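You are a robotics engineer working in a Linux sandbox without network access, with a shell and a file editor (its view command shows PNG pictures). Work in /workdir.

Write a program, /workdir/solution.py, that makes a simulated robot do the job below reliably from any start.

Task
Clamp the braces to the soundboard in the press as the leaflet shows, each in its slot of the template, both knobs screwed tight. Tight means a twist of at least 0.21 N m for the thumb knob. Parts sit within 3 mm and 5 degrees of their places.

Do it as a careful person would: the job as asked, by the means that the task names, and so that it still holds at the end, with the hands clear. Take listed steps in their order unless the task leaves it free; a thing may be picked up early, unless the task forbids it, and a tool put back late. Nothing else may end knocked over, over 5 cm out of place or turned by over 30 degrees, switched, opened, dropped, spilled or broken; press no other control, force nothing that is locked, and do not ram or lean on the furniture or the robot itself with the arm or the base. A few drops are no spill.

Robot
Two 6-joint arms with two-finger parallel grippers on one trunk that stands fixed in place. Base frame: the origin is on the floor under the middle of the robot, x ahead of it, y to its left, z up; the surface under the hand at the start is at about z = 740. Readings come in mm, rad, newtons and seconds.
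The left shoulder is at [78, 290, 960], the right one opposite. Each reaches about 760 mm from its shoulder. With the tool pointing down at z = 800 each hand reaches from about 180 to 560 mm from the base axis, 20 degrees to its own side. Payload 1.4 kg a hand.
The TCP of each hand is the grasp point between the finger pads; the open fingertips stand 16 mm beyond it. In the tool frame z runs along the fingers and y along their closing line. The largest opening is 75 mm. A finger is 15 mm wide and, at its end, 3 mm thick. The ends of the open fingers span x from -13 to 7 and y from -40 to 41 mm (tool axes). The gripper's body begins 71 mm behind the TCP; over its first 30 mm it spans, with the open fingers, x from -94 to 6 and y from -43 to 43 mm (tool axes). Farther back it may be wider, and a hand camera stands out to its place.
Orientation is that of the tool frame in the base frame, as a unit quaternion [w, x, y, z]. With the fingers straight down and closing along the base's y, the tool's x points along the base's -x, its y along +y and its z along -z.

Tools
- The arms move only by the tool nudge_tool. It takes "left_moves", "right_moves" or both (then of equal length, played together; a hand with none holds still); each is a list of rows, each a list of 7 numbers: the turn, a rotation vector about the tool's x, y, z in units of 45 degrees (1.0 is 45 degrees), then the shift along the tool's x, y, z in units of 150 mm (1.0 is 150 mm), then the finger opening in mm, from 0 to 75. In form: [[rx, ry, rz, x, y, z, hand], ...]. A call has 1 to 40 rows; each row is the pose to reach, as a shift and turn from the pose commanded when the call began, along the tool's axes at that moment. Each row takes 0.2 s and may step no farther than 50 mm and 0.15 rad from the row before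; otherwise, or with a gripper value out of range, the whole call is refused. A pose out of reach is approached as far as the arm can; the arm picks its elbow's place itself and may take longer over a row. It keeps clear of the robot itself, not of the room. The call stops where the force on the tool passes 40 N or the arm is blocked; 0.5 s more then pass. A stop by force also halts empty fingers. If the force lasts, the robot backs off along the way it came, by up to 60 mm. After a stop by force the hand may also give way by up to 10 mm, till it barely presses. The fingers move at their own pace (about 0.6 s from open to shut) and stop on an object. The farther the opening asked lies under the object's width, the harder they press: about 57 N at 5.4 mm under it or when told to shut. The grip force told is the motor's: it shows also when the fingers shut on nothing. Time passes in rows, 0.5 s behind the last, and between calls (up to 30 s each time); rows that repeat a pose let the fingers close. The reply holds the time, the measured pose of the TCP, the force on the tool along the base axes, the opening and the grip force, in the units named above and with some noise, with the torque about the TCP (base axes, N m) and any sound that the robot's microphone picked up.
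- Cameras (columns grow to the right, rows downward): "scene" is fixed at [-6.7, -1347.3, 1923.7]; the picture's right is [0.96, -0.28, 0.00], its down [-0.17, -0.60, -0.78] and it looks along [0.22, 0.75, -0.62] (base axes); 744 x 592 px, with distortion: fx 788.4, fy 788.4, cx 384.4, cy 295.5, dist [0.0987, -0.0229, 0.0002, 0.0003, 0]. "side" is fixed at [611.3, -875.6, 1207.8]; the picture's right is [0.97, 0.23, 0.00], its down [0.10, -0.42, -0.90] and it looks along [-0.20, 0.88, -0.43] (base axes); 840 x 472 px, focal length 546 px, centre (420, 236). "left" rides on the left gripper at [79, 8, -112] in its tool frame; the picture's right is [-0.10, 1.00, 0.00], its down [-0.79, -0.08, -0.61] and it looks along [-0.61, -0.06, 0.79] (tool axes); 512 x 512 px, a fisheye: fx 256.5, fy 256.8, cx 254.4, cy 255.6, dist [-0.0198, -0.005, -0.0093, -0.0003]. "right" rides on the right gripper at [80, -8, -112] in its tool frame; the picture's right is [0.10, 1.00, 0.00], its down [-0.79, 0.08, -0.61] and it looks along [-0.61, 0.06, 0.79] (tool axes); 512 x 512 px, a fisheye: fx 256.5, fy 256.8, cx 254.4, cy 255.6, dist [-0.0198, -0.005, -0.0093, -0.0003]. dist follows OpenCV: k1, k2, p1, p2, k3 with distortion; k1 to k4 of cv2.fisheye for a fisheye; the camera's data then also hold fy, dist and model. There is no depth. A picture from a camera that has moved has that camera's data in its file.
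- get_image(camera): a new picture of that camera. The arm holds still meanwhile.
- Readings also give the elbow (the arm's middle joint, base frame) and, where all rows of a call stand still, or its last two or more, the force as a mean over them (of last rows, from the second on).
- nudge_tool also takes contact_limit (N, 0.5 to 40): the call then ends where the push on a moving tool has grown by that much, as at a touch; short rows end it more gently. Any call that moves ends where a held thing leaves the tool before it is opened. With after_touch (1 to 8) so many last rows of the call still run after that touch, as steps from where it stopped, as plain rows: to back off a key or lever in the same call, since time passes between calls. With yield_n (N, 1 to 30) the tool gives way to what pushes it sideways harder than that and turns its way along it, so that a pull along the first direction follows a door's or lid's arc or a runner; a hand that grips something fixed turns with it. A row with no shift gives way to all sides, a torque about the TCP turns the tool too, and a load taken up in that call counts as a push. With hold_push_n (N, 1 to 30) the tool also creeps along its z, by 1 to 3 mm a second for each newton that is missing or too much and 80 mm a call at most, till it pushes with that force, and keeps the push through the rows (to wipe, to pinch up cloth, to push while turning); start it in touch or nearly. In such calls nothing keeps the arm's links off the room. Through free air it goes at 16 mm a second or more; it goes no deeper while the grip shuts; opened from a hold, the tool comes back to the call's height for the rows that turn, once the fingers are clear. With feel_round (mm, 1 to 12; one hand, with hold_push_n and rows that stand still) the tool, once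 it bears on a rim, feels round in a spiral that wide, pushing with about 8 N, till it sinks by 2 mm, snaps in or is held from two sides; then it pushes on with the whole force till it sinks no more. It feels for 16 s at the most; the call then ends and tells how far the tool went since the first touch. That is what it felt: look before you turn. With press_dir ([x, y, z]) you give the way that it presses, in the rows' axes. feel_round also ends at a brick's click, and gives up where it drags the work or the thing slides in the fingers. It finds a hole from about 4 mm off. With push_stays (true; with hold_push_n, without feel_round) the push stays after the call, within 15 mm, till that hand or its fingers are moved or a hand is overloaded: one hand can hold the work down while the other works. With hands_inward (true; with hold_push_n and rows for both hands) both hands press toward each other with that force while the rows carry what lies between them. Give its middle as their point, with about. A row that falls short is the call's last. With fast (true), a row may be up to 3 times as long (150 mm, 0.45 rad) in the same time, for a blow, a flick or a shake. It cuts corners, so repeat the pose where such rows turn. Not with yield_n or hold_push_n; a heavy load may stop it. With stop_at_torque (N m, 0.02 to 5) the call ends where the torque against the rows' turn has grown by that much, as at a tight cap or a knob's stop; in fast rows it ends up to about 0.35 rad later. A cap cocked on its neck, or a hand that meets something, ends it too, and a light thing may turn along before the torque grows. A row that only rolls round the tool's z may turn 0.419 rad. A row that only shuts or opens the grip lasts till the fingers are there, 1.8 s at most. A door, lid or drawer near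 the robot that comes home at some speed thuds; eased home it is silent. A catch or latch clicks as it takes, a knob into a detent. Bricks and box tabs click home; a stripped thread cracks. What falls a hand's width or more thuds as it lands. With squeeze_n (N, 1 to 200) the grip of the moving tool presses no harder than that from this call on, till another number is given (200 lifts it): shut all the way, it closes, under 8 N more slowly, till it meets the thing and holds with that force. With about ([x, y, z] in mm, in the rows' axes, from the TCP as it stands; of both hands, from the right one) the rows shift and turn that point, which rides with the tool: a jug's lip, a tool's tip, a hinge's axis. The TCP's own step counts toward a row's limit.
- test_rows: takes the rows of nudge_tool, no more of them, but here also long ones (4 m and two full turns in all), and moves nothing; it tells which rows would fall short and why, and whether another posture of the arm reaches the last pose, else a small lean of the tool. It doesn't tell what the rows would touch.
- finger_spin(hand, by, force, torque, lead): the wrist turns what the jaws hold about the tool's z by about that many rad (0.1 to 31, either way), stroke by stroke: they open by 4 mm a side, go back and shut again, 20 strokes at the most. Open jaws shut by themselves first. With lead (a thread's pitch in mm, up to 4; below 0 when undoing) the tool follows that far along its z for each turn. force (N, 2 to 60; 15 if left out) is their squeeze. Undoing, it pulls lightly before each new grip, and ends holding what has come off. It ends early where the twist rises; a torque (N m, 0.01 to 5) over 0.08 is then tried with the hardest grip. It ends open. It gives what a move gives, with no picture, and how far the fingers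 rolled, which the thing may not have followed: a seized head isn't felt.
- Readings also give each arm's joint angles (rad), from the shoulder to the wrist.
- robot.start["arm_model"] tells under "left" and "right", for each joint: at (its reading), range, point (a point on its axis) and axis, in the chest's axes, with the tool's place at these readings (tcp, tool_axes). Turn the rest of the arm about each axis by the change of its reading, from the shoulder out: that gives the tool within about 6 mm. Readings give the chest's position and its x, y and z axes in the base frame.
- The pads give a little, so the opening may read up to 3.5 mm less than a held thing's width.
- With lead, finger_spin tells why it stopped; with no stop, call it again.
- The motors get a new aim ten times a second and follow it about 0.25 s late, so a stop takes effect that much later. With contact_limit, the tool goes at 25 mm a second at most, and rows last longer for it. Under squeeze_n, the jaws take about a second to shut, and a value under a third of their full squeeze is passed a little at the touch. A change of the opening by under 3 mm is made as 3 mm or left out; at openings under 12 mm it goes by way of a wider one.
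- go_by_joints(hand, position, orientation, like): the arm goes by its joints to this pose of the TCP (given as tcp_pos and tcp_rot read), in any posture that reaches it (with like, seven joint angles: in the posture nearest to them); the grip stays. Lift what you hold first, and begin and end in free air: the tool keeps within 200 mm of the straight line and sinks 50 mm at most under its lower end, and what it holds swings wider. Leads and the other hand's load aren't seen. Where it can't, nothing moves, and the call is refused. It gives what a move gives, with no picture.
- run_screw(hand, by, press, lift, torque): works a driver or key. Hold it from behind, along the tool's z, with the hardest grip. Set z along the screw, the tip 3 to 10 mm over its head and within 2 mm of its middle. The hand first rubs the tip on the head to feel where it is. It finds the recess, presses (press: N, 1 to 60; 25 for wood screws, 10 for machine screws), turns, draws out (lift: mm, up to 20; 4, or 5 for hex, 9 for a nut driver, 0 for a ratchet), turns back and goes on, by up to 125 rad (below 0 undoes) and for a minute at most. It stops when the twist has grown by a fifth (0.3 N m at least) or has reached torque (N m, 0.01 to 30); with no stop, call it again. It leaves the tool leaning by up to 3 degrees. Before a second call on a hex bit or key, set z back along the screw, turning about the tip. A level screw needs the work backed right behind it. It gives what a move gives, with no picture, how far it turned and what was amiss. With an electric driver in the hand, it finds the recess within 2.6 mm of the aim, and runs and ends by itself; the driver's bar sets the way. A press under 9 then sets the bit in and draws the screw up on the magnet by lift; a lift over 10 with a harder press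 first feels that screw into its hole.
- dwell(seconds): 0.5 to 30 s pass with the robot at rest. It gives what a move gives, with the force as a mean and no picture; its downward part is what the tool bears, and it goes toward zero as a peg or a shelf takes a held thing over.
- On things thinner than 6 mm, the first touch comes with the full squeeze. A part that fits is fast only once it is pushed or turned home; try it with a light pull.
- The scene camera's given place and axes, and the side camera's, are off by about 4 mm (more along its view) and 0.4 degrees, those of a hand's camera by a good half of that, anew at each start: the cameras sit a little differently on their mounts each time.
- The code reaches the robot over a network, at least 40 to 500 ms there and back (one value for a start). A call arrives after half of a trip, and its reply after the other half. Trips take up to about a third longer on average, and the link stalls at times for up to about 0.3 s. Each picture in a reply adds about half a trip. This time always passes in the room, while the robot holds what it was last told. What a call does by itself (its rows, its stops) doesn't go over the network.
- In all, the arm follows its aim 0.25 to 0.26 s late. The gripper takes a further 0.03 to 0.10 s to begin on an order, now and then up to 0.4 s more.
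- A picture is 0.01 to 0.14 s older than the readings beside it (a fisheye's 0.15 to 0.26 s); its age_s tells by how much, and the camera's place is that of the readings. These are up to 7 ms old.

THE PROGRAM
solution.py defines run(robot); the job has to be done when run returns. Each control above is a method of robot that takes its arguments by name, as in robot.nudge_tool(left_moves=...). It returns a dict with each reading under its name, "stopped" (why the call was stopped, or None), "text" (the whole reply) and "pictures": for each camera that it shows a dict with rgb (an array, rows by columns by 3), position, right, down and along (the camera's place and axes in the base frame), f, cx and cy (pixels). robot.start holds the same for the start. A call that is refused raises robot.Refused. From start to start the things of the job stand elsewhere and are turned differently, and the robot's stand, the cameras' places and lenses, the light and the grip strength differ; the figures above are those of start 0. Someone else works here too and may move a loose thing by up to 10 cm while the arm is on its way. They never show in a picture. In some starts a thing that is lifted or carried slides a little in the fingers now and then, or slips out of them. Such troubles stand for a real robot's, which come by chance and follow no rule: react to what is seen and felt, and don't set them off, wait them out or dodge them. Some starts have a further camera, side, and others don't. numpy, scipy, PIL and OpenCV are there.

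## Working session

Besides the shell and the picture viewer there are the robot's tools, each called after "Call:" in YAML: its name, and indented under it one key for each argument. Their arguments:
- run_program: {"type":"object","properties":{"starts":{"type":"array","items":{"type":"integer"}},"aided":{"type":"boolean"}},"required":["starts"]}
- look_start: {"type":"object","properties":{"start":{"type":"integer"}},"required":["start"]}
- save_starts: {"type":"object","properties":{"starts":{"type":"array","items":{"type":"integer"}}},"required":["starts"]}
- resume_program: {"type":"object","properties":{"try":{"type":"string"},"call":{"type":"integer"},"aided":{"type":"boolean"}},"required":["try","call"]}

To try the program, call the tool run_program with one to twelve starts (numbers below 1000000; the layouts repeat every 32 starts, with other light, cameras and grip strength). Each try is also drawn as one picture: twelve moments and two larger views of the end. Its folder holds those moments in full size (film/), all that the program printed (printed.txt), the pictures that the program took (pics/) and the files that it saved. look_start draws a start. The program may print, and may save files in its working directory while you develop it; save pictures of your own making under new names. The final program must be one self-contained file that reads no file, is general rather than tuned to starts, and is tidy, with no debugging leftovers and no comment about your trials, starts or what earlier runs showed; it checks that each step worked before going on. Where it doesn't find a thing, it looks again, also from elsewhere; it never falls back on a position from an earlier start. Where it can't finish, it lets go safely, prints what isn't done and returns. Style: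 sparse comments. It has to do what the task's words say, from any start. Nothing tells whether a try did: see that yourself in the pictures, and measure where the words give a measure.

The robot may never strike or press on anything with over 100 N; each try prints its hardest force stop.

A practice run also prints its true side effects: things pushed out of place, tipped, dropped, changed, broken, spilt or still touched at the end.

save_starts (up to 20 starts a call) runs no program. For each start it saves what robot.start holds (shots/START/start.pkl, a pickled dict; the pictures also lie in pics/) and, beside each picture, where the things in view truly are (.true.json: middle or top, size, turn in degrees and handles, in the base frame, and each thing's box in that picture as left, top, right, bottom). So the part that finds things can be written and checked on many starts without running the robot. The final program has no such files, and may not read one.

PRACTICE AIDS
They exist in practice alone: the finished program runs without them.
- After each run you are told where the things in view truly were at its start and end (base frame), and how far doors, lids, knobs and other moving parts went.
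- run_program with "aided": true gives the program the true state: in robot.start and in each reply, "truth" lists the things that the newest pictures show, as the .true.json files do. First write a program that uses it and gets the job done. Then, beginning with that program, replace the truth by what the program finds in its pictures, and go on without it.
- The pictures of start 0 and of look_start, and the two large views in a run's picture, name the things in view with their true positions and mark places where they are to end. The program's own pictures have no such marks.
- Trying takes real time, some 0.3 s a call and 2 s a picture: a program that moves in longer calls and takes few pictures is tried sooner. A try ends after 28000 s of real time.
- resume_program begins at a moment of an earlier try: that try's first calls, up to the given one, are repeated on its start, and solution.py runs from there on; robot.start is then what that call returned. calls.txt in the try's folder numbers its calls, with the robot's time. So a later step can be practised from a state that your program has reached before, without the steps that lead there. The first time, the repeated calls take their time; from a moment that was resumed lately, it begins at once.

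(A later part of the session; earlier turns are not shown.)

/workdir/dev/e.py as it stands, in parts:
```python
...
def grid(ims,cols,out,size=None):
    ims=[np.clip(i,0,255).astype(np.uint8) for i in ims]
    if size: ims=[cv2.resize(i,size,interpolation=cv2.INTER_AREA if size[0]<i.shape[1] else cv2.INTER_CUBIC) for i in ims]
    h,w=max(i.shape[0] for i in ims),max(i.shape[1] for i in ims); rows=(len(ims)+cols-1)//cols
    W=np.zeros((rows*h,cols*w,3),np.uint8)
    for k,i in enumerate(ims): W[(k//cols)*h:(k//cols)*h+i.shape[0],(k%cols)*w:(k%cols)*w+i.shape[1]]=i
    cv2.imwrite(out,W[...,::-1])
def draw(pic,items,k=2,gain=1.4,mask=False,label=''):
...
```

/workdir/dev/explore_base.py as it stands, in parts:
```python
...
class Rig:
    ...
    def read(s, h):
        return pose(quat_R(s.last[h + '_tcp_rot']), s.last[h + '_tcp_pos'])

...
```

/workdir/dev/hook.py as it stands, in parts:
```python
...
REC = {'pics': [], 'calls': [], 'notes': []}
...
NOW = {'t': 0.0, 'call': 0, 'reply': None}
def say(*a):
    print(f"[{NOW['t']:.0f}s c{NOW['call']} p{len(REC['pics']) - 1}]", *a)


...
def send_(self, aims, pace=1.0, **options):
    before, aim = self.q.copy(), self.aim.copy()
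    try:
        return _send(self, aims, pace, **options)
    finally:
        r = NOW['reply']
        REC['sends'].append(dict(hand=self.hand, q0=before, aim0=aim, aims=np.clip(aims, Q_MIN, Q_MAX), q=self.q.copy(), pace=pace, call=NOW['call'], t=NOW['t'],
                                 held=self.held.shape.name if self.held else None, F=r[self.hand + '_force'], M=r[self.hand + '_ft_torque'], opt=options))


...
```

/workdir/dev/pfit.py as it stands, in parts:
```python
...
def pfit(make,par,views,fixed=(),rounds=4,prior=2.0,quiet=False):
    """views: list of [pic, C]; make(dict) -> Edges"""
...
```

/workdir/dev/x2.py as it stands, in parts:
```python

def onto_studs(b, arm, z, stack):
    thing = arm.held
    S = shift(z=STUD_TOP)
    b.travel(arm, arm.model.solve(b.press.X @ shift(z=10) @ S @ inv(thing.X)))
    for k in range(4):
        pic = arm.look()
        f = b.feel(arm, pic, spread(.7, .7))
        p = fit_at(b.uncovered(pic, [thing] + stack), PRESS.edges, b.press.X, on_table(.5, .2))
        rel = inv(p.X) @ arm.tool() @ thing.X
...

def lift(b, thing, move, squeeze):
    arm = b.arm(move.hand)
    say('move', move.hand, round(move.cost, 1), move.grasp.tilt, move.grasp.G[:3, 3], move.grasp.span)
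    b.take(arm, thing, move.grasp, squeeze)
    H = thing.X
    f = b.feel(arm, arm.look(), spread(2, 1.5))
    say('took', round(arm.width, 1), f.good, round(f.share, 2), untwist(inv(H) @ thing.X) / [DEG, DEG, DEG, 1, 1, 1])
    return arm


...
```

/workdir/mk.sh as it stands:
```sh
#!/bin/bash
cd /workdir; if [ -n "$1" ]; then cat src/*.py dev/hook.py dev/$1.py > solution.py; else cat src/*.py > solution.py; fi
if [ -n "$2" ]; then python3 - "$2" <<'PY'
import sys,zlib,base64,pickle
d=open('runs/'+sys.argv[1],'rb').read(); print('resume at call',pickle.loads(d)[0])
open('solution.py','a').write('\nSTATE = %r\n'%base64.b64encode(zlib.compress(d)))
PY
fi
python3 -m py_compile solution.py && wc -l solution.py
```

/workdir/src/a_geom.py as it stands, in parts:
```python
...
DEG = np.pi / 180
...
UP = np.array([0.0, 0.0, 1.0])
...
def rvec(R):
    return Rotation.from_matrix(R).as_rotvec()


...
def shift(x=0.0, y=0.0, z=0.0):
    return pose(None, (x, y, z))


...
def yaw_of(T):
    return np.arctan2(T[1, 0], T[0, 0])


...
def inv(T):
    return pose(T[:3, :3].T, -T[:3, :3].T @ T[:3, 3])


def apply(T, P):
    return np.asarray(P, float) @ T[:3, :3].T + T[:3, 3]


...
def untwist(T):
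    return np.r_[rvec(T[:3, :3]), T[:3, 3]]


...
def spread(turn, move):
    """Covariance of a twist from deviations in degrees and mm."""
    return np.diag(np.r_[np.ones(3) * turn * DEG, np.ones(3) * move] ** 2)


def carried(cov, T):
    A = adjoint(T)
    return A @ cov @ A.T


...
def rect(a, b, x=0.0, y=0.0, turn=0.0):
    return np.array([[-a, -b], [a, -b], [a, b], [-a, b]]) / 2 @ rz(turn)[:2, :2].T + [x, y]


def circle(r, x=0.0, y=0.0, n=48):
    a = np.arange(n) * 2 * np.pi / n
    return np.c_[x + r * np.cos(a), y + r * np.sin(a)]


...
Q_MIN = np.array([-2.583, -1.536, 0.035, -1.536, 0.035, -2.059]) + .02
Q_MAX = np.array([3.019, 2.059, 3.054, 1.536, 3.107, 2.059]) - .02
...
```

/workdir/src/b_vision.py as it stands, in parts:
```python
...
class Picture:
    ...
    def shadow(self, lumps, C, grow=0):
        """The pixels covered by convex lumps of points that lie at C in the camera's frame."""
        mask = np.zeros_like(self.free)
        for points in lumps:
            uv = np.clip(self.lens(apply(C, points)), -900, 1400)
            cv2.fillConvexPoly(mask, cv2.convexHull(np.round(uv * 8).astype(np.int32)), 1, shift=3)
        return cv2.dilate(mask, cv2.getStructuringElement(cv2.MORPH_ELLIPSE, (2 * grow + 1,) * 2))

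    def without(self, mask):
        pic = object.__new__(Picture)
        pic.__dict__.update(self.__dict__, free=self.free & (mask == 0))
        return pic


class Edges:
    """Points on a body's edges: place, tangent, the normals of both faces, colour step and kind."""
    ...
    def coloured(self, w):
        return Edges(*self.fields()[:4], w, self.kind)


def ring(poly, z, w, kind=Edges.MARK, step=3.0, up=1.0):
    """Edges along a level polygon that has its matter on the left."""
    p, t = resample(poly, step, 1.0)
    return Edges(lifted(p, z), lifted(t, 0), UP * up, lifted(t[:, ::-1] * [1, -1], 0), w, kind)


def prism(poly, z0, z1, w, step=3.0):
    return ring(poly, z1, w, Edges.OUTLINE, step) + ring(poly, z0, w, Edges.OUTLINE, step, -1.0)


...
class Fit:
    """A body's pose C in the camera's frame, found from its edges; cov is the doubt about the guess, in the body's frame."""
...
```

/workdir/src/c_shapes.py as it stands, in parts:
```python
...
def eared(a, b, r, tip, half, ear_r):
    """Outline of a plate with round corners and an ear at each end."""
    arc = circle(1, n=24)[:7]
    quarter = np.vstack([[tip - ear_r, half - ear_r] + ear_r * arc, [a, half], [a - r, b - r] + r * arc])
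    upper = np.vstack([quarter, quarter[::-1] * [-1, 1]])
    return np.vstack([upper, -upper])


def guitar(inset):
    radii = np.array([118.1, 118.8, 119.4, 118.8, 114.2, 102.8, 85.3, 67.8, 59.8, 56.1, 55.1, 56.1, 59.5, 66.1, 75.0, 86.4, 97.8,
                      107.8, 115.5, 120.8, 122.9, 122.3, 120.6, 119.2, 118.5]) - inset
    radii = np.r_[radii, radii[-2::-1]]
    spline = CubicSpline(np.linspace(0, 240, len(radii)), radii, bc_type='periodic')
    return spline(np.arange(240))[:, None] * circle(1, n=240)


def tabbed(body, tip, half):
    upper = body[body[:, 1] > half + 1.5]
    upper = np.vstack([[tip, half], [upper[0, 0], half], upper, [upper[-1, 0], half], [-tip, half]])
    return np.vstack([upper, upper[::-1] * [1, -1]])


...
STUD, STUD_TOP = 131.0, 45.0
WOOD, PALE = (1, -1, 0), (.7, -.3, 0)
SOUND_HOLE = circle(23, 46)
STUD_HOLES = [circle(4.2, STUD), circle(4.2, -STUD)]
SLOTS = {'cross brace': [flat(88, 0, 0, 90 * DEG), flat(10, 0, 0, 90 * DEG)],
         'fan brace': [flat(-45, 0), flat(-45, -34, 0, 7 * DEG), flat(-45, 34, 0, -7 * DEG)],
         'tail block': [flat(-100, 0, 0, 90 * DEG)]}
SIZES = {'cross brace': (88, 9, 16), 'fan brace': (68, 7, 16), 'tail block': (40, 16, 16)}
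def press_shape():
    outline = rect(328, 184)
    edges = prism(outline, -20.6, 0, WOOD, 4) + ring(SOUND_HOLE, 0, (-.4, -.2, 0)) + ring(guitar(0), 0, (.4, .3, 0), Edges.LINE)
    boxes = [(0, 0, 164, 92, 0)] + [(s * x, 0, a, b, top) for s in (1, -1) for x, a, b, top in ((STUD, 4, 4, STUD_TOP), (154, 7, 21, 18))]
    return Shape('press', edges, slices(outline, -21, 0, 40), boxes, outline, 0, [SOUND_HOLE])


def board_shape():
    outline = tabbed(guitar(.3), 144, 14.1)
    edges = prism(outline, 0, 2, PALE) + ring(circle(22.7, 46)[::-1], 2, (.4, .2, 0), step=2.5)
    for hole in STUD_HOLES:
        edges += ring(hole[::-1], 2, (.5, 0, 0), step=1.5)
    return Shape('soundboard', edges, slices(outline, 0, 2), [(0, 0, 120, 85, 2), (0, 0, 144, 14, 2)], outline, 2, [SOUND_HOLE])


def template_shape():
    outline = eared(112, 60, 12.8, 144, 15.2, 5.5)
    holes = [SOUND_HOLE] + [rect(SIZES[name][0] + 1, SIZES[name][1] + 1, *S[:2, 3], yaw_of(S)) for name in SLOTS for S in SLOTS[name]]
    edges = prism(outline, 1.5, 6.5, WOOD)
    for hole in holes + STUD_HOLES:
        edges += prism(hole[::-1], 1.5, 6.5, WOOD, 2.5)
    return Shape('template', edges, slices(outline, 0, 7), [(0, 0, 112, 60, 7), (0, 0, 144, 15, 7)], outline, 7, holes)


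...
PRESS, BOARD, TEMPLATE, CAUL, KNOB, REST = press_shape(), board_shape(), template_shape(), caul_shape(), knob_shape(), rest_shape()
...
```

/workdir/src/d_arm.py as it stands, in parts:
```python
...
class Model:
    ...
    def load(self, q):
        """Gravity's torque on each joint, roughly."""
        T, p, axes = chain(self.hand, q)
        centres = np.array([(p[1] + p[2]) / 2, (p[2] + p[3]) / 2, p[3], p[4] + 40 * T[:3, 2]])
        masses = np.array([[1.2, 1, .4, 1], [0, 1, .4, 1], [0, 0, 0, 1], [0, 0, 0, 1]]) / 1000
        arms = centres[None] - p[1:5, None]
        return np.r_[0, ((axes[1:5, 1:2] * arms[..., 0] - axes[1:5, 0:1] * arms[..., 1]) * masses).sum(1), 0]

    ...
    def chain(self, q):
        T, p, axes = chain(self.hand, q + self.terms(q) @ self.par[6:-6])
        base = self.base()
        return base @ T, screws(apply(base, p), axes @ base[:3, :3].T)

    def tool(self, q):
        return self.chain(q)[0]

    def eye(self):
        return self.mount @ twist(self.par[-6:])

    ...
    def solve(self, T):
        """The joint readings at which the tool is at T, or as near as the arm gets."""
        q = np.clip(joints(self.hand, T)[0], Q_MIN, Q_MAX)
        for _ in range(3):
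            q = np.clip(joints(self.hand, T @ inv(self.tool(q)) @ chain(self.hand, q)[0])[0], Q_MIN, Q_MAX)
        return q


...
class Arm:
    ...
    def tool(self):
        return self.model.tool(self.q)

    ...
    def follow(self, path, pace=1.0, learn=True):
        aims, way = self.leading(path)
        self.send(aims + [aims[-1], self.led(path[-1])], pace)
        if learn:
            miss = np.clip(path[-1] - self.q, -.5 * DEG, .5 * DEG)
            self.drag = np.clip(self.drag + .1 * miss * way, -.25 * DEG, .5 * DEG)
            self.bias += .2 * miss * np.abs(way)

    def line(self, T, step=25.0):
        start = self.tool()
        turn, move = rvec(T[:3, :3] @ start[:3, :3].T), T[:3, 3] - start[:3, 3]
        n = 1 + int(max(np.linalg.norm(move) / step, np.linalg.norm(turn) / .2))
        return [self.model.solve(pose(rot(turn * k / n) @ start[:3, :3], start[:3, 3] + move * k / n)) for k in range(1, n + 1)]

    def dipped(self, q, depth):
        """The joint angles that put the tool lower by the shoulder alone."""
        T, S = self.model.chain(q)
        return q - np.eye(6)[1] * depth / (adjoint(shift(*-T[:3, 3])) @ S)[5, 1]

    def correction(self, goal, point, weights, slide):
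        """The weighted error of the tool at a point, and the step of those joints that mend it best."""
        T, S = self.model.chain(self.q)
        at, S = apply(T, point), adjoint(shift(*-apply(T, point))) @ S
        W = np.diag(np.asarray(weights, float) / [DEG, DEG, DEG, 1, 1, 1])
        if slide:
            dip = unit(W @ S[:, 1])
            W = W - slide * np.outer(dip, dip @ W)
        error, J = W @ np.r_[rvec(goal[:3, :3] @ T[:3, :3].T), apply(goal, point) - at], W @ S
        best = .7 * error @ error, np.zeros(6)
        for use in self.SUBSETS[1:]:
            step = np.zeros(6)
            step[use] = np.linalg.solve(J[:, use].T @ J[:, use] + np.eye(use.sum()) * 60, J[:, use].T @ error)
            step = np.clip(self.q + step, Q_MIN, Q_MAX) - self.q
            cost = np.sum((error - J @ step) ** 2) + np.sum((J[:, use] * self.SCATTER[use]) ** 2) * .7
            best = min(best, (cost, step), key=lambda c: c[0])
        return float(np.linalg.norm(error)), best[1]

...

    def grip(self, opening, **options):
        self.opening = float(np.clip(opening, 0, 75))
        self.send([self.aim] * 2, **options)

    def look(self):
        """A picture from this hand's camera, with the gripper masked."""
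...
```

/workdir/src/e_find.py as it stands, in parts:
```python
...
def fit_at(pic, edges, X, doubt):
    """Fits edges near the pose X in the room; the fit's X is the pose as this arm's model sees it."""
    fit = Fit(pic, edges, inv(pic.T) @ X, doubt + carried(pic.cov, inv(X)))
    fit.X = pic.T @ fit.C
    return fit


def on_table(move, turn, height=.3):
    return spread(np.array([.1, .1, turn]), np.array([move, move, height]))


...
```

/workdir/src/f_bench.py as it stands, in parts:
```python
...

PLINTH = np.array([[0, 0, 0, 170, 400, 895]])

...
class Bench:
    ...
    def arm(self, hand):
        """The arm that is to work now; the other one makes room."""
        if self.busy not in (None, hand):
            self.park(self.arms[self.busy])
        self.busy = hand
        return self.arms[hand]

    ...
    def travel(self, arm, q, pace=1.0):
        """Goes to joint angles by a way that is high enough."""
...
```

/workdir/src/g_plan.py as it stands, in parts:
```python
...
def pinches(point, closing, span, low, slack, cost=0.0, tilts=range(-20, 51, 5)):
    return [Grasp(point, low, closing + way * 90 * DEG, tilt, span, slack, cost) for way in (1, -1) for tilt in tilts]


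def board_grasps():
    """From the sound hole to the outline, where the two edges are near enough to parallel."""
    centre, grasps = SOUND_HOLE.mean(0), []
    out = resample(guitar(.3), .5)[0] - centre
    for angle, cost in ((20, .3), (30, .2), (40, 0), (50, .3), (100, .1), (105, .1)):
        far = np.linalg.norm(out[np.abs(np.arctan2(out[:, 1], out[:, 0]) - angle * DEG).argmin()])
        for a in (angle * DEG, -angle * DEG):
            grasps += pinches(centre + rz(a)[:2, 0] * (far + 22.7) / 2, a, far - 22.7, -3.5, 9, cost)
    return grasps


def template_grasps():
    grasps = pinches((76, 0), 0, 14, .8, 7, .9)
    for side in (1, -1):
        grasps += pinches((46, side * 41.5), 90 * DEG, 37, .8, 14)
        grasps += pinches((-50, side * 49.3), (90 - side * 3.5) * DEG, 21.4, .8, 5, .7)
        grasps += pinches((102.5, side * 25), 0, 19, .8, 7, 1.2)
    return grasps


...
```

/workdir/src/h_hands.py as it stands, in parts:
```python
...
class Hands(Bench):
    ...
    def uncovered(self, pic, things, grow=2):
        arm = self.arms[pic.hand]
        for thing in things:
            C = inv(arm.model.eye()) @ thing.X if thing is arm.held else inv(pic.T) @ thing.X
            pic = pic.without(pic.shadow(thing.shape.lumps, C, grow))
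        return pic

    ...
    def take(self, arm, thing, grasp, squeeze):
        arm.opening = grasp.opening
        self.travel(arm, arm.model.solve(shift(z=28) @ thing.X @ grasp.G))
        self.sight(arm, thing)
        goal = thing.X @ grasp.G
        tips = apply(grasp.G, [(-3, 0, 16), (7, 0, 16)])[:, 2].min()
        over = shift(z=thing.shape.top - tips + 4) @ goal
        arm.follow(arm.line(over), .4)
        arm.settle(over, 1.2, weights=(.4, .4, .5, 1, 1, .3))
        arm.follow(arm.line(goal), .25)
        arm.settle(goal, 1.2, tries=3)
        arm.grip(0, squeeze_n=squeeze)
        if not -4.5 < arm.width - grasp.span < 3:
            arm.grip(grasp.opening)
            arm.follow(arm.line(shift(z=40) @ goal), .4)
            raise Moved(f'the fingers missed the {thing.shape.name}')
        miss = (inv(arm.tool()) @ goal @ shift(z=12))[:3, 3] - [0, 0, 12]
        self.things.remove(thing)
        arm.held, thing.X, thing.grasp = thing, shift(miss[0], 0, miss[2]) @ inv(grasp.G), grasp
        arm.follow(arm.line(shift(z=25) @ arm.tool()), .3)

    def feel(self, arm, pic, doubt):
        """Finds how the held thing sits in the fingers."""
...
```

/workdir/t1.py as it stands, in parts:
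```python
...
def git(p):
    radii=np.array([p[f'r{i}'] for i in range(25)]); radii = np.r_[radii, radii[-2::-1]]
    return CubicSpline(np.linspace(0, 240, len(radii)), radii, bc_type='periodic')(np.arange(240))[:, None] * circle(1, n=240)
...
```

```bash
cd /workdir && cat > t2.py <<'E'
exec(open('t1.py').read().split("p=pfit(board")[0])
RB=[118.07,118.76,119.29,118.69,113.92,102.68,84.82,67.47,59.59,55.91,54.97,56.07,59.63,66.16,75.11,86.40,97.70,107.48,115.44,120.66,122.72,122.24,120.53,119.15,118.64]
rad={f'r{i}':r for i,r in enumerate(RB)}
def press(p):
    o=rect(p['a'],p['b'],p['ox'])
    return ring(o,p['z1'],WOOD,Edges.OUTLINE,4)+ring(rect(p['a']+p['e'],p['b']+p['e'],p['ox']),p['z0'],WOOD,Edges.OUTLINE,4,-1)+ring(circle(p['hr'],p['hx']),p['hz'],(-.4,-.2,0))+ring(git({k:rad[k]+p['d'] for k in rad}),0,(.4,.3,0),Edges.LINE)
p=pfit(press,dict(d=0,a=328,b=184,ox=0,z0=-20.6,hr=23,hx=46,z1=-1,hz=0,e=0),VP,fixed=('d',),prior=2,rounds=6)
R,get=load('008_start0')
ims=[]
for i in (2,3,24):
    pic=get(i)
    ims.append(draw(pic,[],2,1.5))
grid(ims[:3],3,'v1.png',(680,680))
E
python3 t2.py
```

```text
rms 0.206 shares [0.92 0.98 0.95 0.92 0.94 0.95 0.92 0.87 0.96 0.98 0.96 0.96 0.95 0.98 0.97 0.95 0.91 0.95 0.91 0.96 0.97 0.98 0.97 0.96 0.97 0.91 0.89 0.95 0.89 0.96 0.94 0.95 0.95
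 0.93 0.98 0.97 0.97 0.98 0.96 0.96 0.96 0.95 0.97 0.98 0.95 0.96 0.96 0.95 0.96 0.98 0.95 0.97 0.96 0.95 0.97 0.96 0.95 0.96 0.98 0.97 0.95 0.9  0.96 0.95 0.95 0.94]
a=327.76(0.04) b=183.39(0.04) ox=0.05(0.02) z0=-21.54(0.10) hr=23.18(0.01) hx=46.01(0.02) z1=-1.25(0.02) hz=-0.09(0.02) e=-0.74(0.06)
```

View /workdir/v1.png

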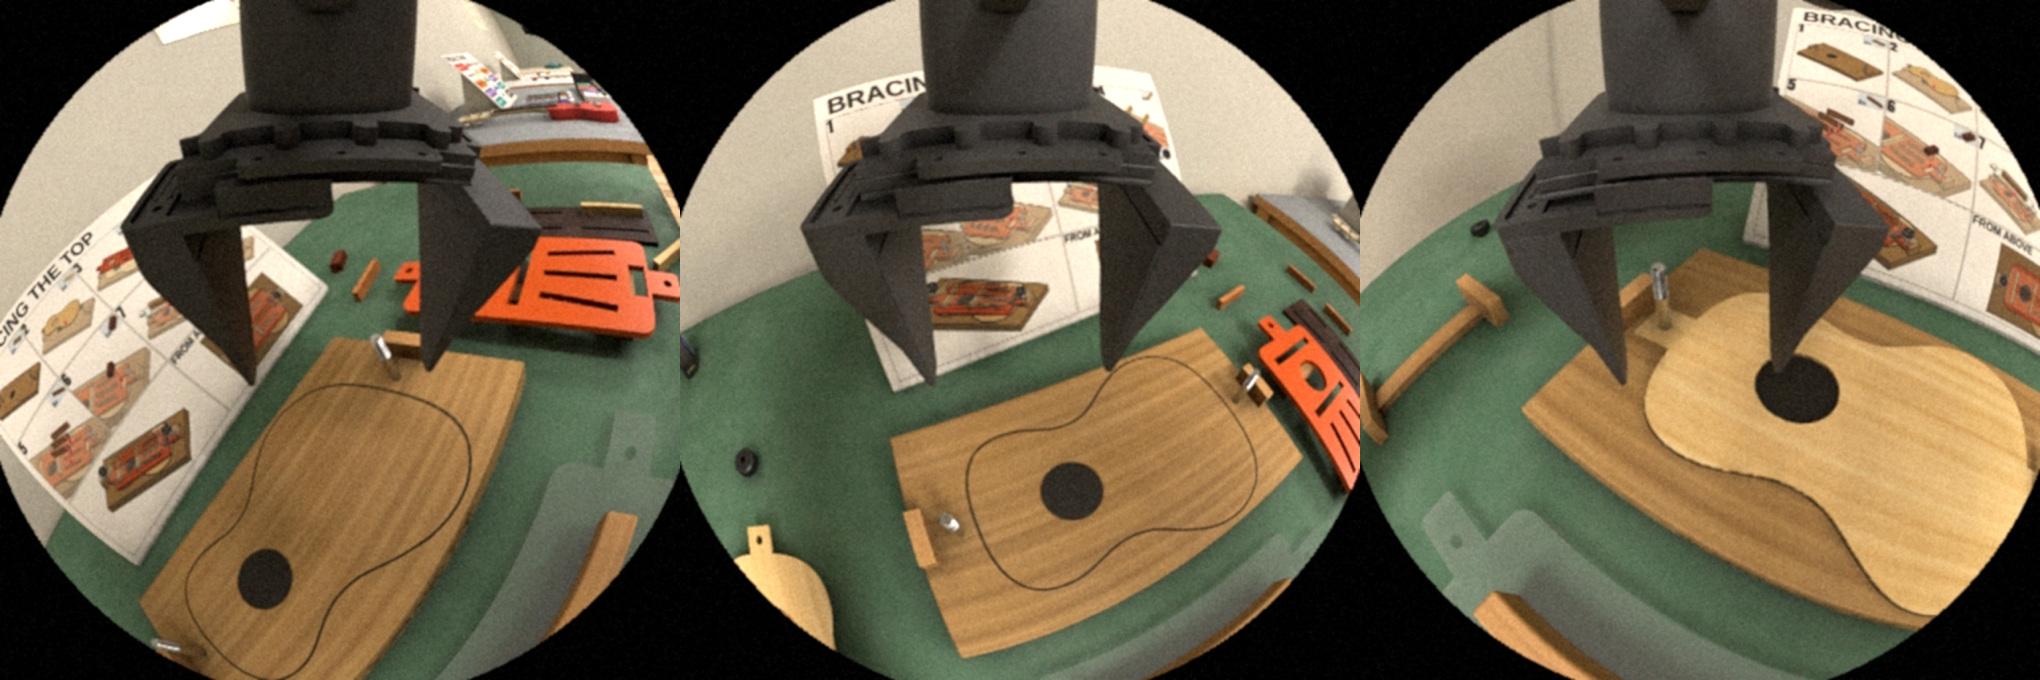

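```bash
cd /workdir && python3 - <<'E'
import re
s=open('src/c_shapes.py').read()
s=s.replace('''def guitar(inset):
    radii = np.array([118.1, 118.8, 119.4, 118.8, 114.2, 102.8, 85.3, 67.8, 59.8, 56.1, 55.1, 56.1, 59.5, 66.1, 75.0, 86.4, 97.8,
                      107.8, 115.5, 120.8, 122.9, 122.3, 120.6, 119.2, 118.5]) - inset
''','''def guitar():
    radii = np.array([118.1, 118.8, 119.3, 118.7, 113.9, 102.7, 84.8, 67.5, 59.6, 55.9, 55.0, 56.1, 59.6, 66.2, 75.1, 86.4, 97.7,
                      107.5, 115.4, 120.7, 122.7, 122.2, 120.5, 119.2, 118.6])
''')
s=s.replace('''STUD_HOLES = [circle(4.2, STUD), circle(4.2, -STUD)]''','''STUD_HOLES = [circle(4.4, STUD), circle(4.4, -STUD)]''')
s=s.replace('''    edges = prism(outline, -20.6, 0, WOOD, 4) + ring(SOUND_HOLE, 0, (-.4, -.2, 0)) + ring(guitar(0), 0, (.4, .3, 0), Edges.LINE)
''','''    edges = ring(rect(327.8, 183.4), -1.25, WOOD, Edges.OUTLINE, 4) + ring(rect(327, 182.7), -21.5, WOOD, Edges.OUTLINE, 4, -1.0)
    edges += ring(circle(23.2, 46), 0, (-.4, -.2, 0)) + ring(guitar(), 0, (.4, .3, 0), Edges.LINE)
''')
s=s.replace('''tabbed(guitar(.3), 144, 14.1)
    edges = prism(outline, 0, 2, PALE) + ring(circle(22.7, 46)[::-1], 2,''','''tabbed(guitar(), 144, 14.1)
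    edges = prism(outline, 0, 2, PALE) + ring(circle(22.9, 46.2)[::-1], 2,''')
s=s.replace('''    outline = eared(112, 60, 12.8, 144, 15.2, 5.5)
    holes = [SOUND_HOLE] + [rect(SIZES[name][0] + 1, SIZES[name][1] + 1, *S[:2, 3], yaw_of(S)) for name in SLOTS for S in SLOTS[name]]
    edges = prism(outline, 1.5, 6.5, WOOD)
    for hole in holes + STUD_HOLES:
        edges += prism(hole[::-1], 1.5, 6.5, WOOD, 2.5)
''','''    outline, bright = eared(112, 60, 12.3, 144, 15, 5), (1, -.7, -.2)
    holes = [SOUND_HOLE] + [rect(SIZES[name][0] + 1.4, SIZES[name][1] + 1.4, *S[:2, 3], yaw_of(S)) for name in SLOTS for S in SLOTS[name]]
    edges = ring(outline, 7, bright)
    for hole in holes + STUD_HOLES:
        edges += ring(hole[::-1], 7, bright, step=2.5)
''')
open('src/c_shapes.py','w').write(s)
s=open('src/g_plan.py').read()
s=s.replace('guitar(.3)','guitar()').replace('far + 22.7','far + 22.9').replace('far - 22.7','far - 22.9')
s=s.replace('''        grasps += pinches((-50, side * 49.3), (90 - side * 3.5) * DEG, 21.4, .8, 5, .7)
''','''        grasps += [g for x in (-25, -45, -65) for g in pinches((x, side * 32), 90 * DEG, 55.8, .8, 7, .8)]
''')
open('src/g_plan.py','w').write(s)
s=open('src/f_bench.py').read()
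s=s.replace("[[0, 0, 0, 170, 400, 895]]","[[0, 0, 0, 180, 400, 890]]")
open('src/f_bench.py','w').write(s)
E
cat > t2.py <<'E'
exec(open('dev/pfit.py').read())
ims=[]
for run in ('008_start0','008_start5'):
    R,get=load(run)
    for i in (18,19,20,21,22,23,24):
        if i>=len(R['pics']): continue
        pic=get(i); F=pic.meta['fits']
        if F: Cb=F[0]['C']
        else: Cb=inv(pic.T)@X
        for mode,E in (('uns',BOARD.edges.coloured((0,0,0))),('sig',BOARD.edges)):
            f=Fit(pic,E,Cb,spread(1,1.5))
            if i==18: X=pic.T@F[1]['C']
            p=Fit(pic.without(pic.shadow(BOARD.lumps,f.C,2)),PRESS.edges,inv(pic.T)@X,spread(.5,1.5)+carried(pic.cov,inv(X)))
            rel=inv(p.C)@f.C
            J=np.hstack([-np.cross(np.eye(3),[131,0,0]).T,np.eye(3)])
            print(run,i,mode,f.good,round(f.share,2),p.good,round(p.share,2),apply(rel,[(131,0,0),(-131,0,0)]).ravel(),'roll',round(rvec(rel[:3,:3])[0]/DEG,2),'sd',np.sqrt(np.diag(J@f.cov@J.T)),np.sqrt(np.diag(J@p.cov@J.T)))
        if i in(21,23,24): ims.append(draw(pic,[(BOARD.edges.coloured((0,0,0)),f.C),(PRESS.edges,p.C)],2,1.5))
grid(ims[:2],2,'v1.png')
E
python3 t2.py
```

```text
008_start0 18 uns 184 0.91 140 0.89 [ 129.64    1.06   50.8  -132.34    4.81   51.37] roll 1.44 sd [0.13 0.34 0.42] [0.22 0.25 1.1 ]
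008_start0 18 sig 167 0.82 140 0.89 [ 129.72    1.03   50.65 -132.25    4.63   51.35] roll 1.43 sd [0.13 0.36 0.43] [0.22 0.25 1.1 ]
008_start0 19 uns 183 0.9 146 0.97 [ 130.72   -3.61   50.47 -131.28   -3.08   49.98] roll 0.87 sd [0.12 0.35 0.44] [0.21 0.26 1.13]
008_start0 19 sig 161 0.79 146 0.97 [ 130.71   -3.6    50.43 -131.29   -2.99   50.24] roll 0.93 sd [0.12 0.39 0.45] [0.21 0.26 1.13]
008_start0 20 uns 188 0.92 144 0.95 [ 130.92   -2.1    50.71 -131.08   -1.31   50.15] roll 1.16 sd [0.12 0.34 0.42] [0.22 0.26 1.15]
008_start0 20 sig 169 0.83 144 0.95 [ 130.95   -2.14   50.6  -131.05   -1.51   49.95] roll 1.11 sd [0.12 0.37 0.44] [0.22 0.26 1.15]
008_start0 21 uns 184 0.9 140 0.92 [ 130.92   -2.01   50.81 -131.08   -1.33   50.16] roll 1.08 sd [0.12 0.35 0.43] [0.23 0.28 1.18]
008_start0 21 sig 167 0.82 140 0.92 [ 130.94   -1.97   50.75 -131.06   -1.38   50.24] roll 1.12 sd [0.12 0.38 0.44] [0.23 0.28 1.18]
008_start0 22 uns 179 0.88 144 0.95 [ 131.75    0.68   35.67 -130.25    1.25   37.1 ] roll 2.99 sd [0.1  0.36 0.4 ] [0.22 0.27 1.13]
008_start0 22 sig 176 0.86 144 0.95 [ 131.68    0.86   35.75 -130.32    0.89   37.02] roll 3.11 sd [0.11 0.38 0.4 ] [0.22 0.27 1.13]
008_start0 23 uns 182 0.89 125 0.77 [ 130.81    0.39    4.14 -131.18   -0.65    1.28] roll 0.45 sd [0.12 0.37 0.43] [0.26 0.24 0.38]
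008_start0 23 sig 182 0.89 124 0.76 [ 130.81    0.36    4.17 -131.17   -0.52    1.31] roll 0.46 sd [0.12 0.37 0.44] [0.26 0.24 0.39]
008_start0 24 uns 238 0.94 119 0.82 [ 131.19    0.07    0.11 -130.81    0.13    0.4 ] roll 0.42 sd [0.12 0.23 0.29] [0.53 0.35 0.38]
008_start0 24 sig 227 0.89 120 0.82 [ 131.22   -0.02    0.03 -130.77    0.11    0.44] roll 0.44 sd [0.12 0.23 0.3 ] [0.53 0.36 0.39]
008_start5 18 uns 180 0.89 140 0.97 [ 126.15    4.66   48.7  -135.83    7.79   49.54] roll 1.48 sd [0.3  0.64 0.48] [0.22 0.37 0.67]
008_start5 18 sig 159 0.79 140 0.97 [ 126.3     4.61   48.56 -135.68    7.71   49.73] roll 1.43 sd [0.3  0.64 0.5 ] [0.22 0.37 0.67]
008_start5 19 uns 180 0.9 149 0.96 [ 130.29   -2.4    53.87 -131.66   -2.94   48.38] roll -0.69 sd [0.31 0.63 0.47] [0.21 0.39 0.66]
008_start5 19 sig 153 0.76 148 0.95 [ 130.42   -2.46   53.79 -131.52   -3.03   48.34] roll -0.7 sd [0.33 0.67 0.54] [0.21 0.39 0.66]
008_start5 20 uns 186 0.93 151 0.97 [ 129.59   -1.53   53.28 -132.37   -1.67   48.71] roll -0.5 sd [0.28 0.59 0.45] [0.21 0.38 0.65]
008_start5 20 sig 157 0.78 151 0.97 [ 129.71   -1.63   53.18 -132.25   -1.81   48.61] roll -0.48 sd [0.28 0.61 0.51] [0.21 0.38 0.65]
008_start5 21 uns 186 0.93 148 0.95 [ 129.58   -1.52   53.33 -132.38   -1.52   48.84] roll -0.52 sd [0.28 0.6  0.46] [0.21 0.38 0.66]
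008_start5 21 sig 157 0.78 148 0.95 [ 129.68   -1.59   53.22 -132.29   -1.56   48.86] roll -0.5 sd [0.28 0.62 0.52] [0.21 0.38 0.66]
008_start5 22 uns 190 0.95 142 0.99 [ 130.68   -1.28   45.26 -131.3     2.15   45.07] roll 0.63 sd [0.21 0.52 0.42] [0.21 0.36 0.62]
008_start5 22 sig 160 0.8 142 0.99 [ 130.65   -1.28   45.2  -131.32    2.27   45.29] roll 0.63 sd [0.22 0.54 0.47] [0.21 0.36 0.62]
008_start5 23 uns 184 0.92 136 1.0 [ 130.29   -2.81   45.87 -130.9    -3.39   25.26] roll -4.4 sd [0.25 0.54 0.47] [0.21 0.33 0.56]
008_start5 23 sig 151 0.76 136 1.0 [ 130.35   -2.85   45.8  -130.85   -3.4    25.3 ] roll -4.39 sd [0.26 0.57 0.54] [0.21 0.33 0.56]
008_start5 24 uns 110 0.45 64 0.48 [ 131.61   -1.96   -2.17 -130.36   -0.25    1.69] roll 0.04 sd [0.38 0.63 0.62] [1.8  0.38 0.87]
008_start5 24 sig 70 0.28 70 0.43 [ 131.49   -2.56   -4.88 -130.46   -2.38    0.38] roll 1.17 sd [0.78 1.16 1.32] [0.65 0.38 0.77]
```

```bash
cd /workdir && python3 - <<'E'
s=open('src/d_arm.py').read()
a=s.index('    def correction('); b=s.index('    def grip(')
s=s[:a]+'''    def motion(self, points):
        """Where points of the tool's frame are, how they move with the joints, and how the tool turns."""
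        T, S = self.model.chain(self.q)
        P = apply(T, points)
        return P, np.stack([S[3:] + np.cross(S[:3].T, p).T for p in P]), S[:3]

    def mend(self, measure, within, tries):
        """Creeps, by the joints that do it best, till the error is small; measure gives it with its derivative."""
        for k in range(tries):
            error, J = measure()
            if np.linalg.norm(error) < within * (1 + .6 * k / tries):
                break
            options = []
            for use in self.SUBSETS[1:]:
                step = np.zeros(6)
                step[use] = np.linalg.solve(J[:, use].T @ J[:, use] + np.eye(use.sum()) * 60, J[:, use].T @ error)
                step = np.clip(self.q + step, Q_MIN, Q_MAX) - self.q
                options.append((np.sum((error - J @ step) ** 2) + .6 * np.sum((J[:, use] * self.SCATTER[use]) ** 2), step))
            self.follow([self.q + min(options, key=lambda o: o[0])[1]], .3)

    def settle(self, goal, within=1.0, weights=(.4, .4, .5, 1, 1, .8), tries=4):
        """Brings the fingertips to their place; the weights are per degree and per mm."""
        tip, W = np.array([[0, 0, 12.0]]), np.asarray(weights) / [DEG, DEG, DEG, 1, 1, 1]

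        def measure():
            P, J, turn = self.motion(tip)
            return W * np.r_[rvec(goal[:3, :3] @ self.tool()[:3, :3].T), (apply(goal, tip) - P)[0]], W[:, None] * np.vstack([turn, J[0]])

        self.mend(measure, within, tries)

'''+s[b:]
open('src/d_arm.py','w').write(s)
s=open('src/h_hands.py').read()
s=s.replace("arm.settle(over, 1.2, weights=(.4, .4, .5, 1, 1, .3))","arm.settle(over, 1.0, (.4, .4, .5, 1, 1, .3))").replace("arm.settle(goal, 1.2, tries=3)","arm.settle(goal, 1.1, tries=3)")
s+='''
    def misfit(self, arm, entry, keys, hover):
        """How far two key points of the held thing would miss their entry when dipped by the shoulder, with the derivative."""
        P, J, turn = arm.motion(apply(arm.held.X, keys))
        error = apply(entry, keys) - P
        arc = J[:, :2, 1] / J[:, 2:, 1]
        along, across = entry[:2, 0], entry[:2, 1]
        roll = rvec(entry[:3, :3] @ (arm.tool() @ arm.held.X)[:3, :3].T) @ entry[:3, 0]
        table = np.concatenate([(error + UP * hover)[..., None], J], 2)
        side = np.concatenate([error[:, :2, None], J[:, :2]], 2) - arc[..., None] * np.concatenate([error[:, 2:, None], J[:, 2:]], 2)
        rows = np.vstack([along @ side.mean(0), across @ side, .2 * table[:, 2].mean(0), .15 * (table[0, 2] - table[1, 2]), .12 / DEG * np.r_[roll, entry[:3, 0] @ turn]])
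        return rows[:, 0], rows[:, 1:]
'''
open('src/h_hands.py','w').write(s)
s=open('dev/x2.py').read()
a=s.index('def onto_studs'); b=s.index('def lift')
s='''

def onto_studs(b, arm, z, stack, trials=4):
    thing = arm.held
    S = shift(z=STUD_TOP)
    keys = np.array([(STUD, 0, 0), (-STUD, 0, 0)])
    b.travel(arm, arm.model.solve(b.press.X @ shift(z=9) @ S @ inv(thing.X)))
    rng = np.random.default_rng(int(NOW['t'] * 10))
    for trial in range(trials + 6):
        off = shift(*(rng.normal(size=2) * .7 * (0 < trial < trials)))
        for k in range(5):
            pic = arm.look()
            f = b.feel(arm, pic, spread(.7, .7))
            p = fit_at(b.uncovered(pic, [thing] + stack), PRESS.edges, b.press.X, on_table(.5, .2))
            entry = p.X @ S @ off
            err = b.misfit(arm, entry, keys, 4)[0]
            if np.linalg.norm(err) < .8 or k == 4:
                break
            n = NOW['call']
            arm.mend(lambda: b.misfit(arm, entry, keys, 4), .5, 8)
            say('   was', err, 'now', b.misfit(arm, entry, keys, 4)[0], NOW['call'] - n, round(f.share, 2), round(p.share, 2))
        err = b.misfit(arm, p.X @ S, keys, 4)[0]
        h = (inv(p.X) @ arm.tool() @ thing.X)[2, 3] - STUD_TOP
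        H, q = thing.X, arm.q.copy()
        arm.follow([arm.dipped(arm.q, h + 5)], .2, False)
        pic = arm.look()
        f = b.feel(arm, pic, spread(2, 1.5))
        p = fit_at(b.uncovered(pic, [thing] + stack), PRESS.edges, b.press.X, on_table(.5, .2))
        K = apply(inv(p.X @ S) @ arm.tool() @ thing.X, keys) - keys
        say('DIP', thing.shape.name, 'at', -err[:3], 'then', K.ravel(), 'IN' if K[:, 2].max() < -2 else 'OUT', 'moved', untwist(inv(H) @ thing.X) / [DEG, DEG, DEG, 1, 1, 1])
        if trial >= trials - 1 and K[:, 2].max() < -2:
            break
        arm.follow([arm.dipped(arm.q, K[:, 2].min() - 5)], .2, False)
    arm.follow(arm.line(p.X @ shift(z=z) @ inv(thing.X), 10), .2, False)
    pic = arm.look()
    f = b.feel(arm, pic, spread(2, 1.5))
    rel = inv(p.X) @ arm.tool() @ thing.X
    say('down: held', f.good, round(f.share, 2), 'holes', apply(rel, [(STUD, 0, 0), (-STUD, 0, 0)]).ravel())


'''+s[b:]
s=s.replace("    finally:\n","    except Exception:\n        traceback.print_exc()\n    finally:\n")
open('dev/x2.py','w').write(s)
s=open('dev/hook.py').read()
s=s.replace('''    print(f"[{NOW['t']:.0f}s c{NOW['call']} p{len(REC['pics']) - 1}]", *a)''','''    with open('log.txt', 'a') as f:
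        print(f"[{NOW['t']:.0f}s c{NOW['call']} p{len(REC['pics']) - 1}]", *a, file=f)''')
open('dev/hook.py','w').write(s)
E
sed -i 's/traceback.print_exc()/say(traceback.format_exc()[-900:])/' dev/x2.py; ./mk.sh x2
```

```text
1397 solution.py
```

Call:
run_program:
  starts: [0,5,8,22]

```text
start 0: the program ran to its end; ended at 371 s after 249 calls; force stops 0; side effects: none; picture: runs/010_start0/film.png
truly, at the start (base frame, mm): spruce soundboard middle [378.0, 399.0, 765.0], turned 180.0 degrees; orange template middle [404.0, -168.0, 767.0], turned 180.0 degrees; cross brace middle [244.0, -252.0, 748.0], turned 46.0 degrees; cross brace middle [316.0, -332.0, 752.0], turned 2.0 degrees; tail block middle [695.0, -229.0, 748.0], turned -65.0 degrees; fan brace middle [594.0, -402.0, 748.0], turned -176.0 degrees; fan brace middle [488.0, -389.0, 748.0], turned -176.0 degrees; fan brace middle [611.0, -182.0, 748.0], turned 98.0 degrees; clear caul middle [306.0, 104.0, 757.0], turned -91.0 degrees; thumb knob middle [599.0, 425.0, 748.0], turned -78.0 degrees; thumb knob middle [520.0, 573.0, 748.0], turned 87.0 degrees; press base middle [485.0, 90.0, 774.0], turned -90.0 degrees; brace holder middle [410.0, -309.0, 743.0], turned -88.0 degrees; soundboard rest middle [363.0, 399.0, 752.0], turned -90.0 degrees; template rest middle [389.0, -168.0, 752.0], turned -90.0 degrees
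truly, at the end (base frame, mm): spruce soundboard middle [485.0, 90.0, 765.0], turned -90.0 degrees; orange template middle [485.0, 90.0, 770.0], turned -90.0 degrees; cross brace middle [244.0, -252.0, 748.0], turned 46.0 degrees; cross brace middle [316.0, -332.0, 752.0], turned 2.0 degrees; tail block middle [695.0, -229.0, 748.0], turned -65.0 degrees; fan brace middle [594.0, -402.0, 748.0], turned -176.0 degrees; fan brace middle [488.0, -389.0, 748.0], turned -176.0 degrees; fan brace middle [611.0, -182.0, 748.0], turned 98.0 degrees; clear caul middle [306.0, 104.0, 757.0], turned -91.0 degrees; thumb knob middle [599.0, 425.0, 748.0], turned -78.0 degrees; thumb knob middle [520.0, 573.0, 748.0], turned 87.0 degrees; press base middle [485.0, 90.0, 774.0], turned -90.0 degrees; template rest middle [389.0, -168.0, 752.0], turned -90.0 degrees; soundboard rest middle [363.0, 399.0, 752.0], turned -90.0 degrees; leaflet middle [752.0, 45.0, 873.0], turned -85.0 degrees; brace holder middle [410.0, -309.0, 743.0], turned -88.0 degrees

start 5: the program ran to its end; ended at 115 s after 53 calls; force stops 0; side effects: none; picture: runs/010_start5/film.png
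truly, at the start (base frame, mm): spruce soundboard middle [540.0, 373.0, 765.0], turned 179.0 degrees; orange template middle [464.0, -202.0, 767.0], turned -180.0 degrees; cross brace middle [420.0, -296.0, 748.0], turned 6.0 degrees; cross brace middle [557.0, -489.0, 748.0], turned -129.0 degrees; tail block middle [712.0, -337.0, 748.0], turned 11.0 degrees; fan brace middle [650.0, -159.0, 748.0], turned -88.0 degrees; fan brace middle [549.0, -413.0, 743.0], turned 14.0 degrees; fan brace middle [392.0, -448.0, 748.0], turned 170.0 degrees; clear caul middle [358.0, 38.0, 757.0], turned -94.0 degrees; thumb knob middle [317.0, 381.0, 748.0], turned -120.0 degrees; thumb knob middle [345.0, 264.0, 748.0], turned 141.0 degrees; press base middle [535.0, 40.0, 774.0], turned -90.0 degrees; brace holder middle [454.0, -352.0, 743.0], turned -90.0 degrees; template rest middle [449.0, -201.0, 752.0], turned -90.0 degrees; soundboard rest middle [525.0, 373.0, 752.0], turned -91.0 degrees
truly, at the end (base frame, mm): spruce soundboard middle [520.0, 381.0, 765.0], turned 180.0 degrees; orange template middle [464.0, -202.0, 767.0], turned -180.0 degrees; cross brace middle [420.0, -296.0, 748.0], turned 6.0 degrees; cross brace middle [557.0, -489.0, 748.0], turned -129.0 degrees; tail block middle [712.0, -337.0, 748.0], turned 11.0 degrees; fan brace middle [650.0, -159.0, 748.0], turned -88.0 degrees; fan brace middle [549.0, -413.0, 743.0], turned 14.0 degrees; fan brace middle [392.0, -448.0, 748.0], turned 170.0 degrees; clear caul middle [358.0, 38.0, 757.0], turned -94.0 degrees; thumb knob middle [317.0, 381.0, 748.0], turned -120.0 degrees; thumb knob middle [345.0, 264.0, 748.0], turned 141.0 degrees; soundboard rest middle [525.0, 373.0, 752.0], turned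 -92.0 degrees; brace holder middle [454.0, -352.0, 743.0], turned -90.0 degrees; tape measure middle [860.0, 560.0, 773.0], turned -140.0 degrees; press base middle [535.0, 40.0, 774.0], turned -90.0 degrees; template rest middle [449.0, -201.0, 752.0], turned -90.0 degrees

start 8: the program ran to its end; ended at 121 s after 60 calls; force stops 0; side effects: none; picture: runs/010_start8/film.png
truly, at the start (base frame, mm): spruce soundboard middle [503.0, 285.0, 765.0], turned -179.0 degrees; orange template middle [503.0, -283.0, 767.0], turned 179.0 degrees; cross brace middle [335.0, -238.0, 748.0], turned 92.0 degrees; cross brace middle [438.0, -491.0, 748.0], turned -173.0 degrees; tail block middle [654.0, -333.0, 748.0], turned 14.0 degrees; fan brace middle [719.0, -224.0, 748.0], turned -127.0 degrees; fan brace middle [387.0, -458.0, 748.0], turned -177.0 degrees; fan brace middle [738.0, -417.0, 748.0], turned -175.0 degrees; clear caul middle [387.0, -3.0, 757.0], turned -91.0 degrees; thumb knob middle [725.0, 181.0, 748.0], turned -42.0 degrees; thumb knob middle [420.0, 440.0, 748.0], turned 54.0 degrees; soundboard rest middle [488.0, 285.0, 752.0], turned -89.0 degrees; brace holder middle [504.0, -402.0, 743.0], turned -90.0 degrees; template rest middle [488.0, -282.0, 752.0], turned -91.0 degrees
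truly, at the end (base frame, mm): spruce soundboard middle [565.0, -18.0, 788.0], turned -100.0 degrees; orange template middle [503.0, -283.0, 767.0], turned 179.0 degrees; cross brace middle [335.0, -238.0, 748.0], turned 92.0 degrees; cross brace middle [438.0, -491.0, 748.0], turned -173.0 degrees; tail block middle [654.0, -333.0, 748.0], turned 14.0 degrees; fan brace middle [719.0, -224.0, 748.0], turned -127.0 degrees; fan brace middle [387.0, -458.0, 748.0], turned -177.0 degrees; fan brace middle [738.0, -417.0, 748.0], turned -175.0 degrees; clear caul middle [387.0, -3.0, 757.0], turned -91.0 degrees; thumb knob middle [725.0, 181.0, 748.0], turned -42.0 degrees; thumb knob middle [420.0, 440.0, 748.0], turned 54.0 degrees; press base middle [585.0, -10.0, 774.0], turned -90.0 degrees; soundboard rest middle [488.0, 285.0, 752.0], turned -89.0 degrees; brace holder middle [504.0, -402.0, 743.0], turned -90.0 degrees; template rest middle [488.0, -282.0, 752.0], turned -91.0 degrees; leaflet middle [893.0, -69.0, 873.0], turned -86.0 degrees

start 22: the program ran to its end; ended at 403 s after 277 calls; force stops 0; side effects: none; picture: runs/010_start22/film.png
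truly, at the start (base frame, mm): spruce soundboard middle [469.0, 363.0, 765.0], turned -177.0 degrees; orange template middle [469.0, -213.0, 767.0], turned 180.0 degrees; cross brace middle [360.0, -331.0, 752.0], turned 0.0 degrees; cross brace middle [310.0, -481.0, 748.0], turned -128.0 degrees; tail block middle [286.0, -163.0, 748.0], turned -173.0 degrees; fan brace middle [478.0, -298.0, 748.0], turned -170.0 degrees; fan brace middle [483.0, -463.0, 748.0], turned 29.0 degrees; fan brace middle [705.0, -389.0, 748.0], turned 52.0 degrees; clear caul middle [367.0, 46.0, 757.0], turned -88.0 degrees; thumb knob middle [391.0, 519.0, 748.0], turned -140.0 degrees; thumb knob middle [701.0, 283.0, 748.0], turned -120.0 degrees; press base middle [535.0, 40.0, 774.0], turned -90.0 degrees; brace holder middle [454.0, -352.0, 743.0], turned -90.0 degrees; soundboard rest middle [454.0, 362.0, 752.0], turned -87.0 degrees; template rest middle [454.0, -213.0, 752.0], turned -90.0 degrees
truly, at the end (base frame, mm): spruce soundboard middle [535.0, 40.0, 765.0], turned -90.0 degrees; orange template middle [535.0, 39.0, 770.0], turned -90.0 degrees; cross brace middle [360.0, -331.0, 752.0], turned 0.0 degrees; cross brace middle [310.0, -481.0, 748.0], turned -128.0 degrees; tail block middle [286.0, -163.0, 748.0], turned -173.0 degrees; fan brace middle [478.0, -298.0, 748.0], turned -170.0 degrees; fan brace middle [483.0, -463.0, 748.0], turned 29.0 degrees; fan brace middle [705.0, -389.0, 748.0], turned 52.0 degrees; clear caul middle [367.0, 46.0, 757.0], turned -88.0 degrees; thumb knob middle [391.0, 519.0, 748.0], turned -140.0 degrees; thumb knob middle [701.0, 283.0, 748.0], turned -120.0 degrees; press base middle [535.0, 40.0, 774.0], turned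 -90.0 degrees; template rest middle [454.0, -213.0, 752.0], turned -90.0 degrees; leaflet middle [801.0, -25.0, 873.0], turned -87.0 degrees; soundboard rest middle [454.0, 362.0, 752.0], turned -87.0 degrees; brace holder middle [454.0, -352.0, 743.0], turned -90.0 degrees
```

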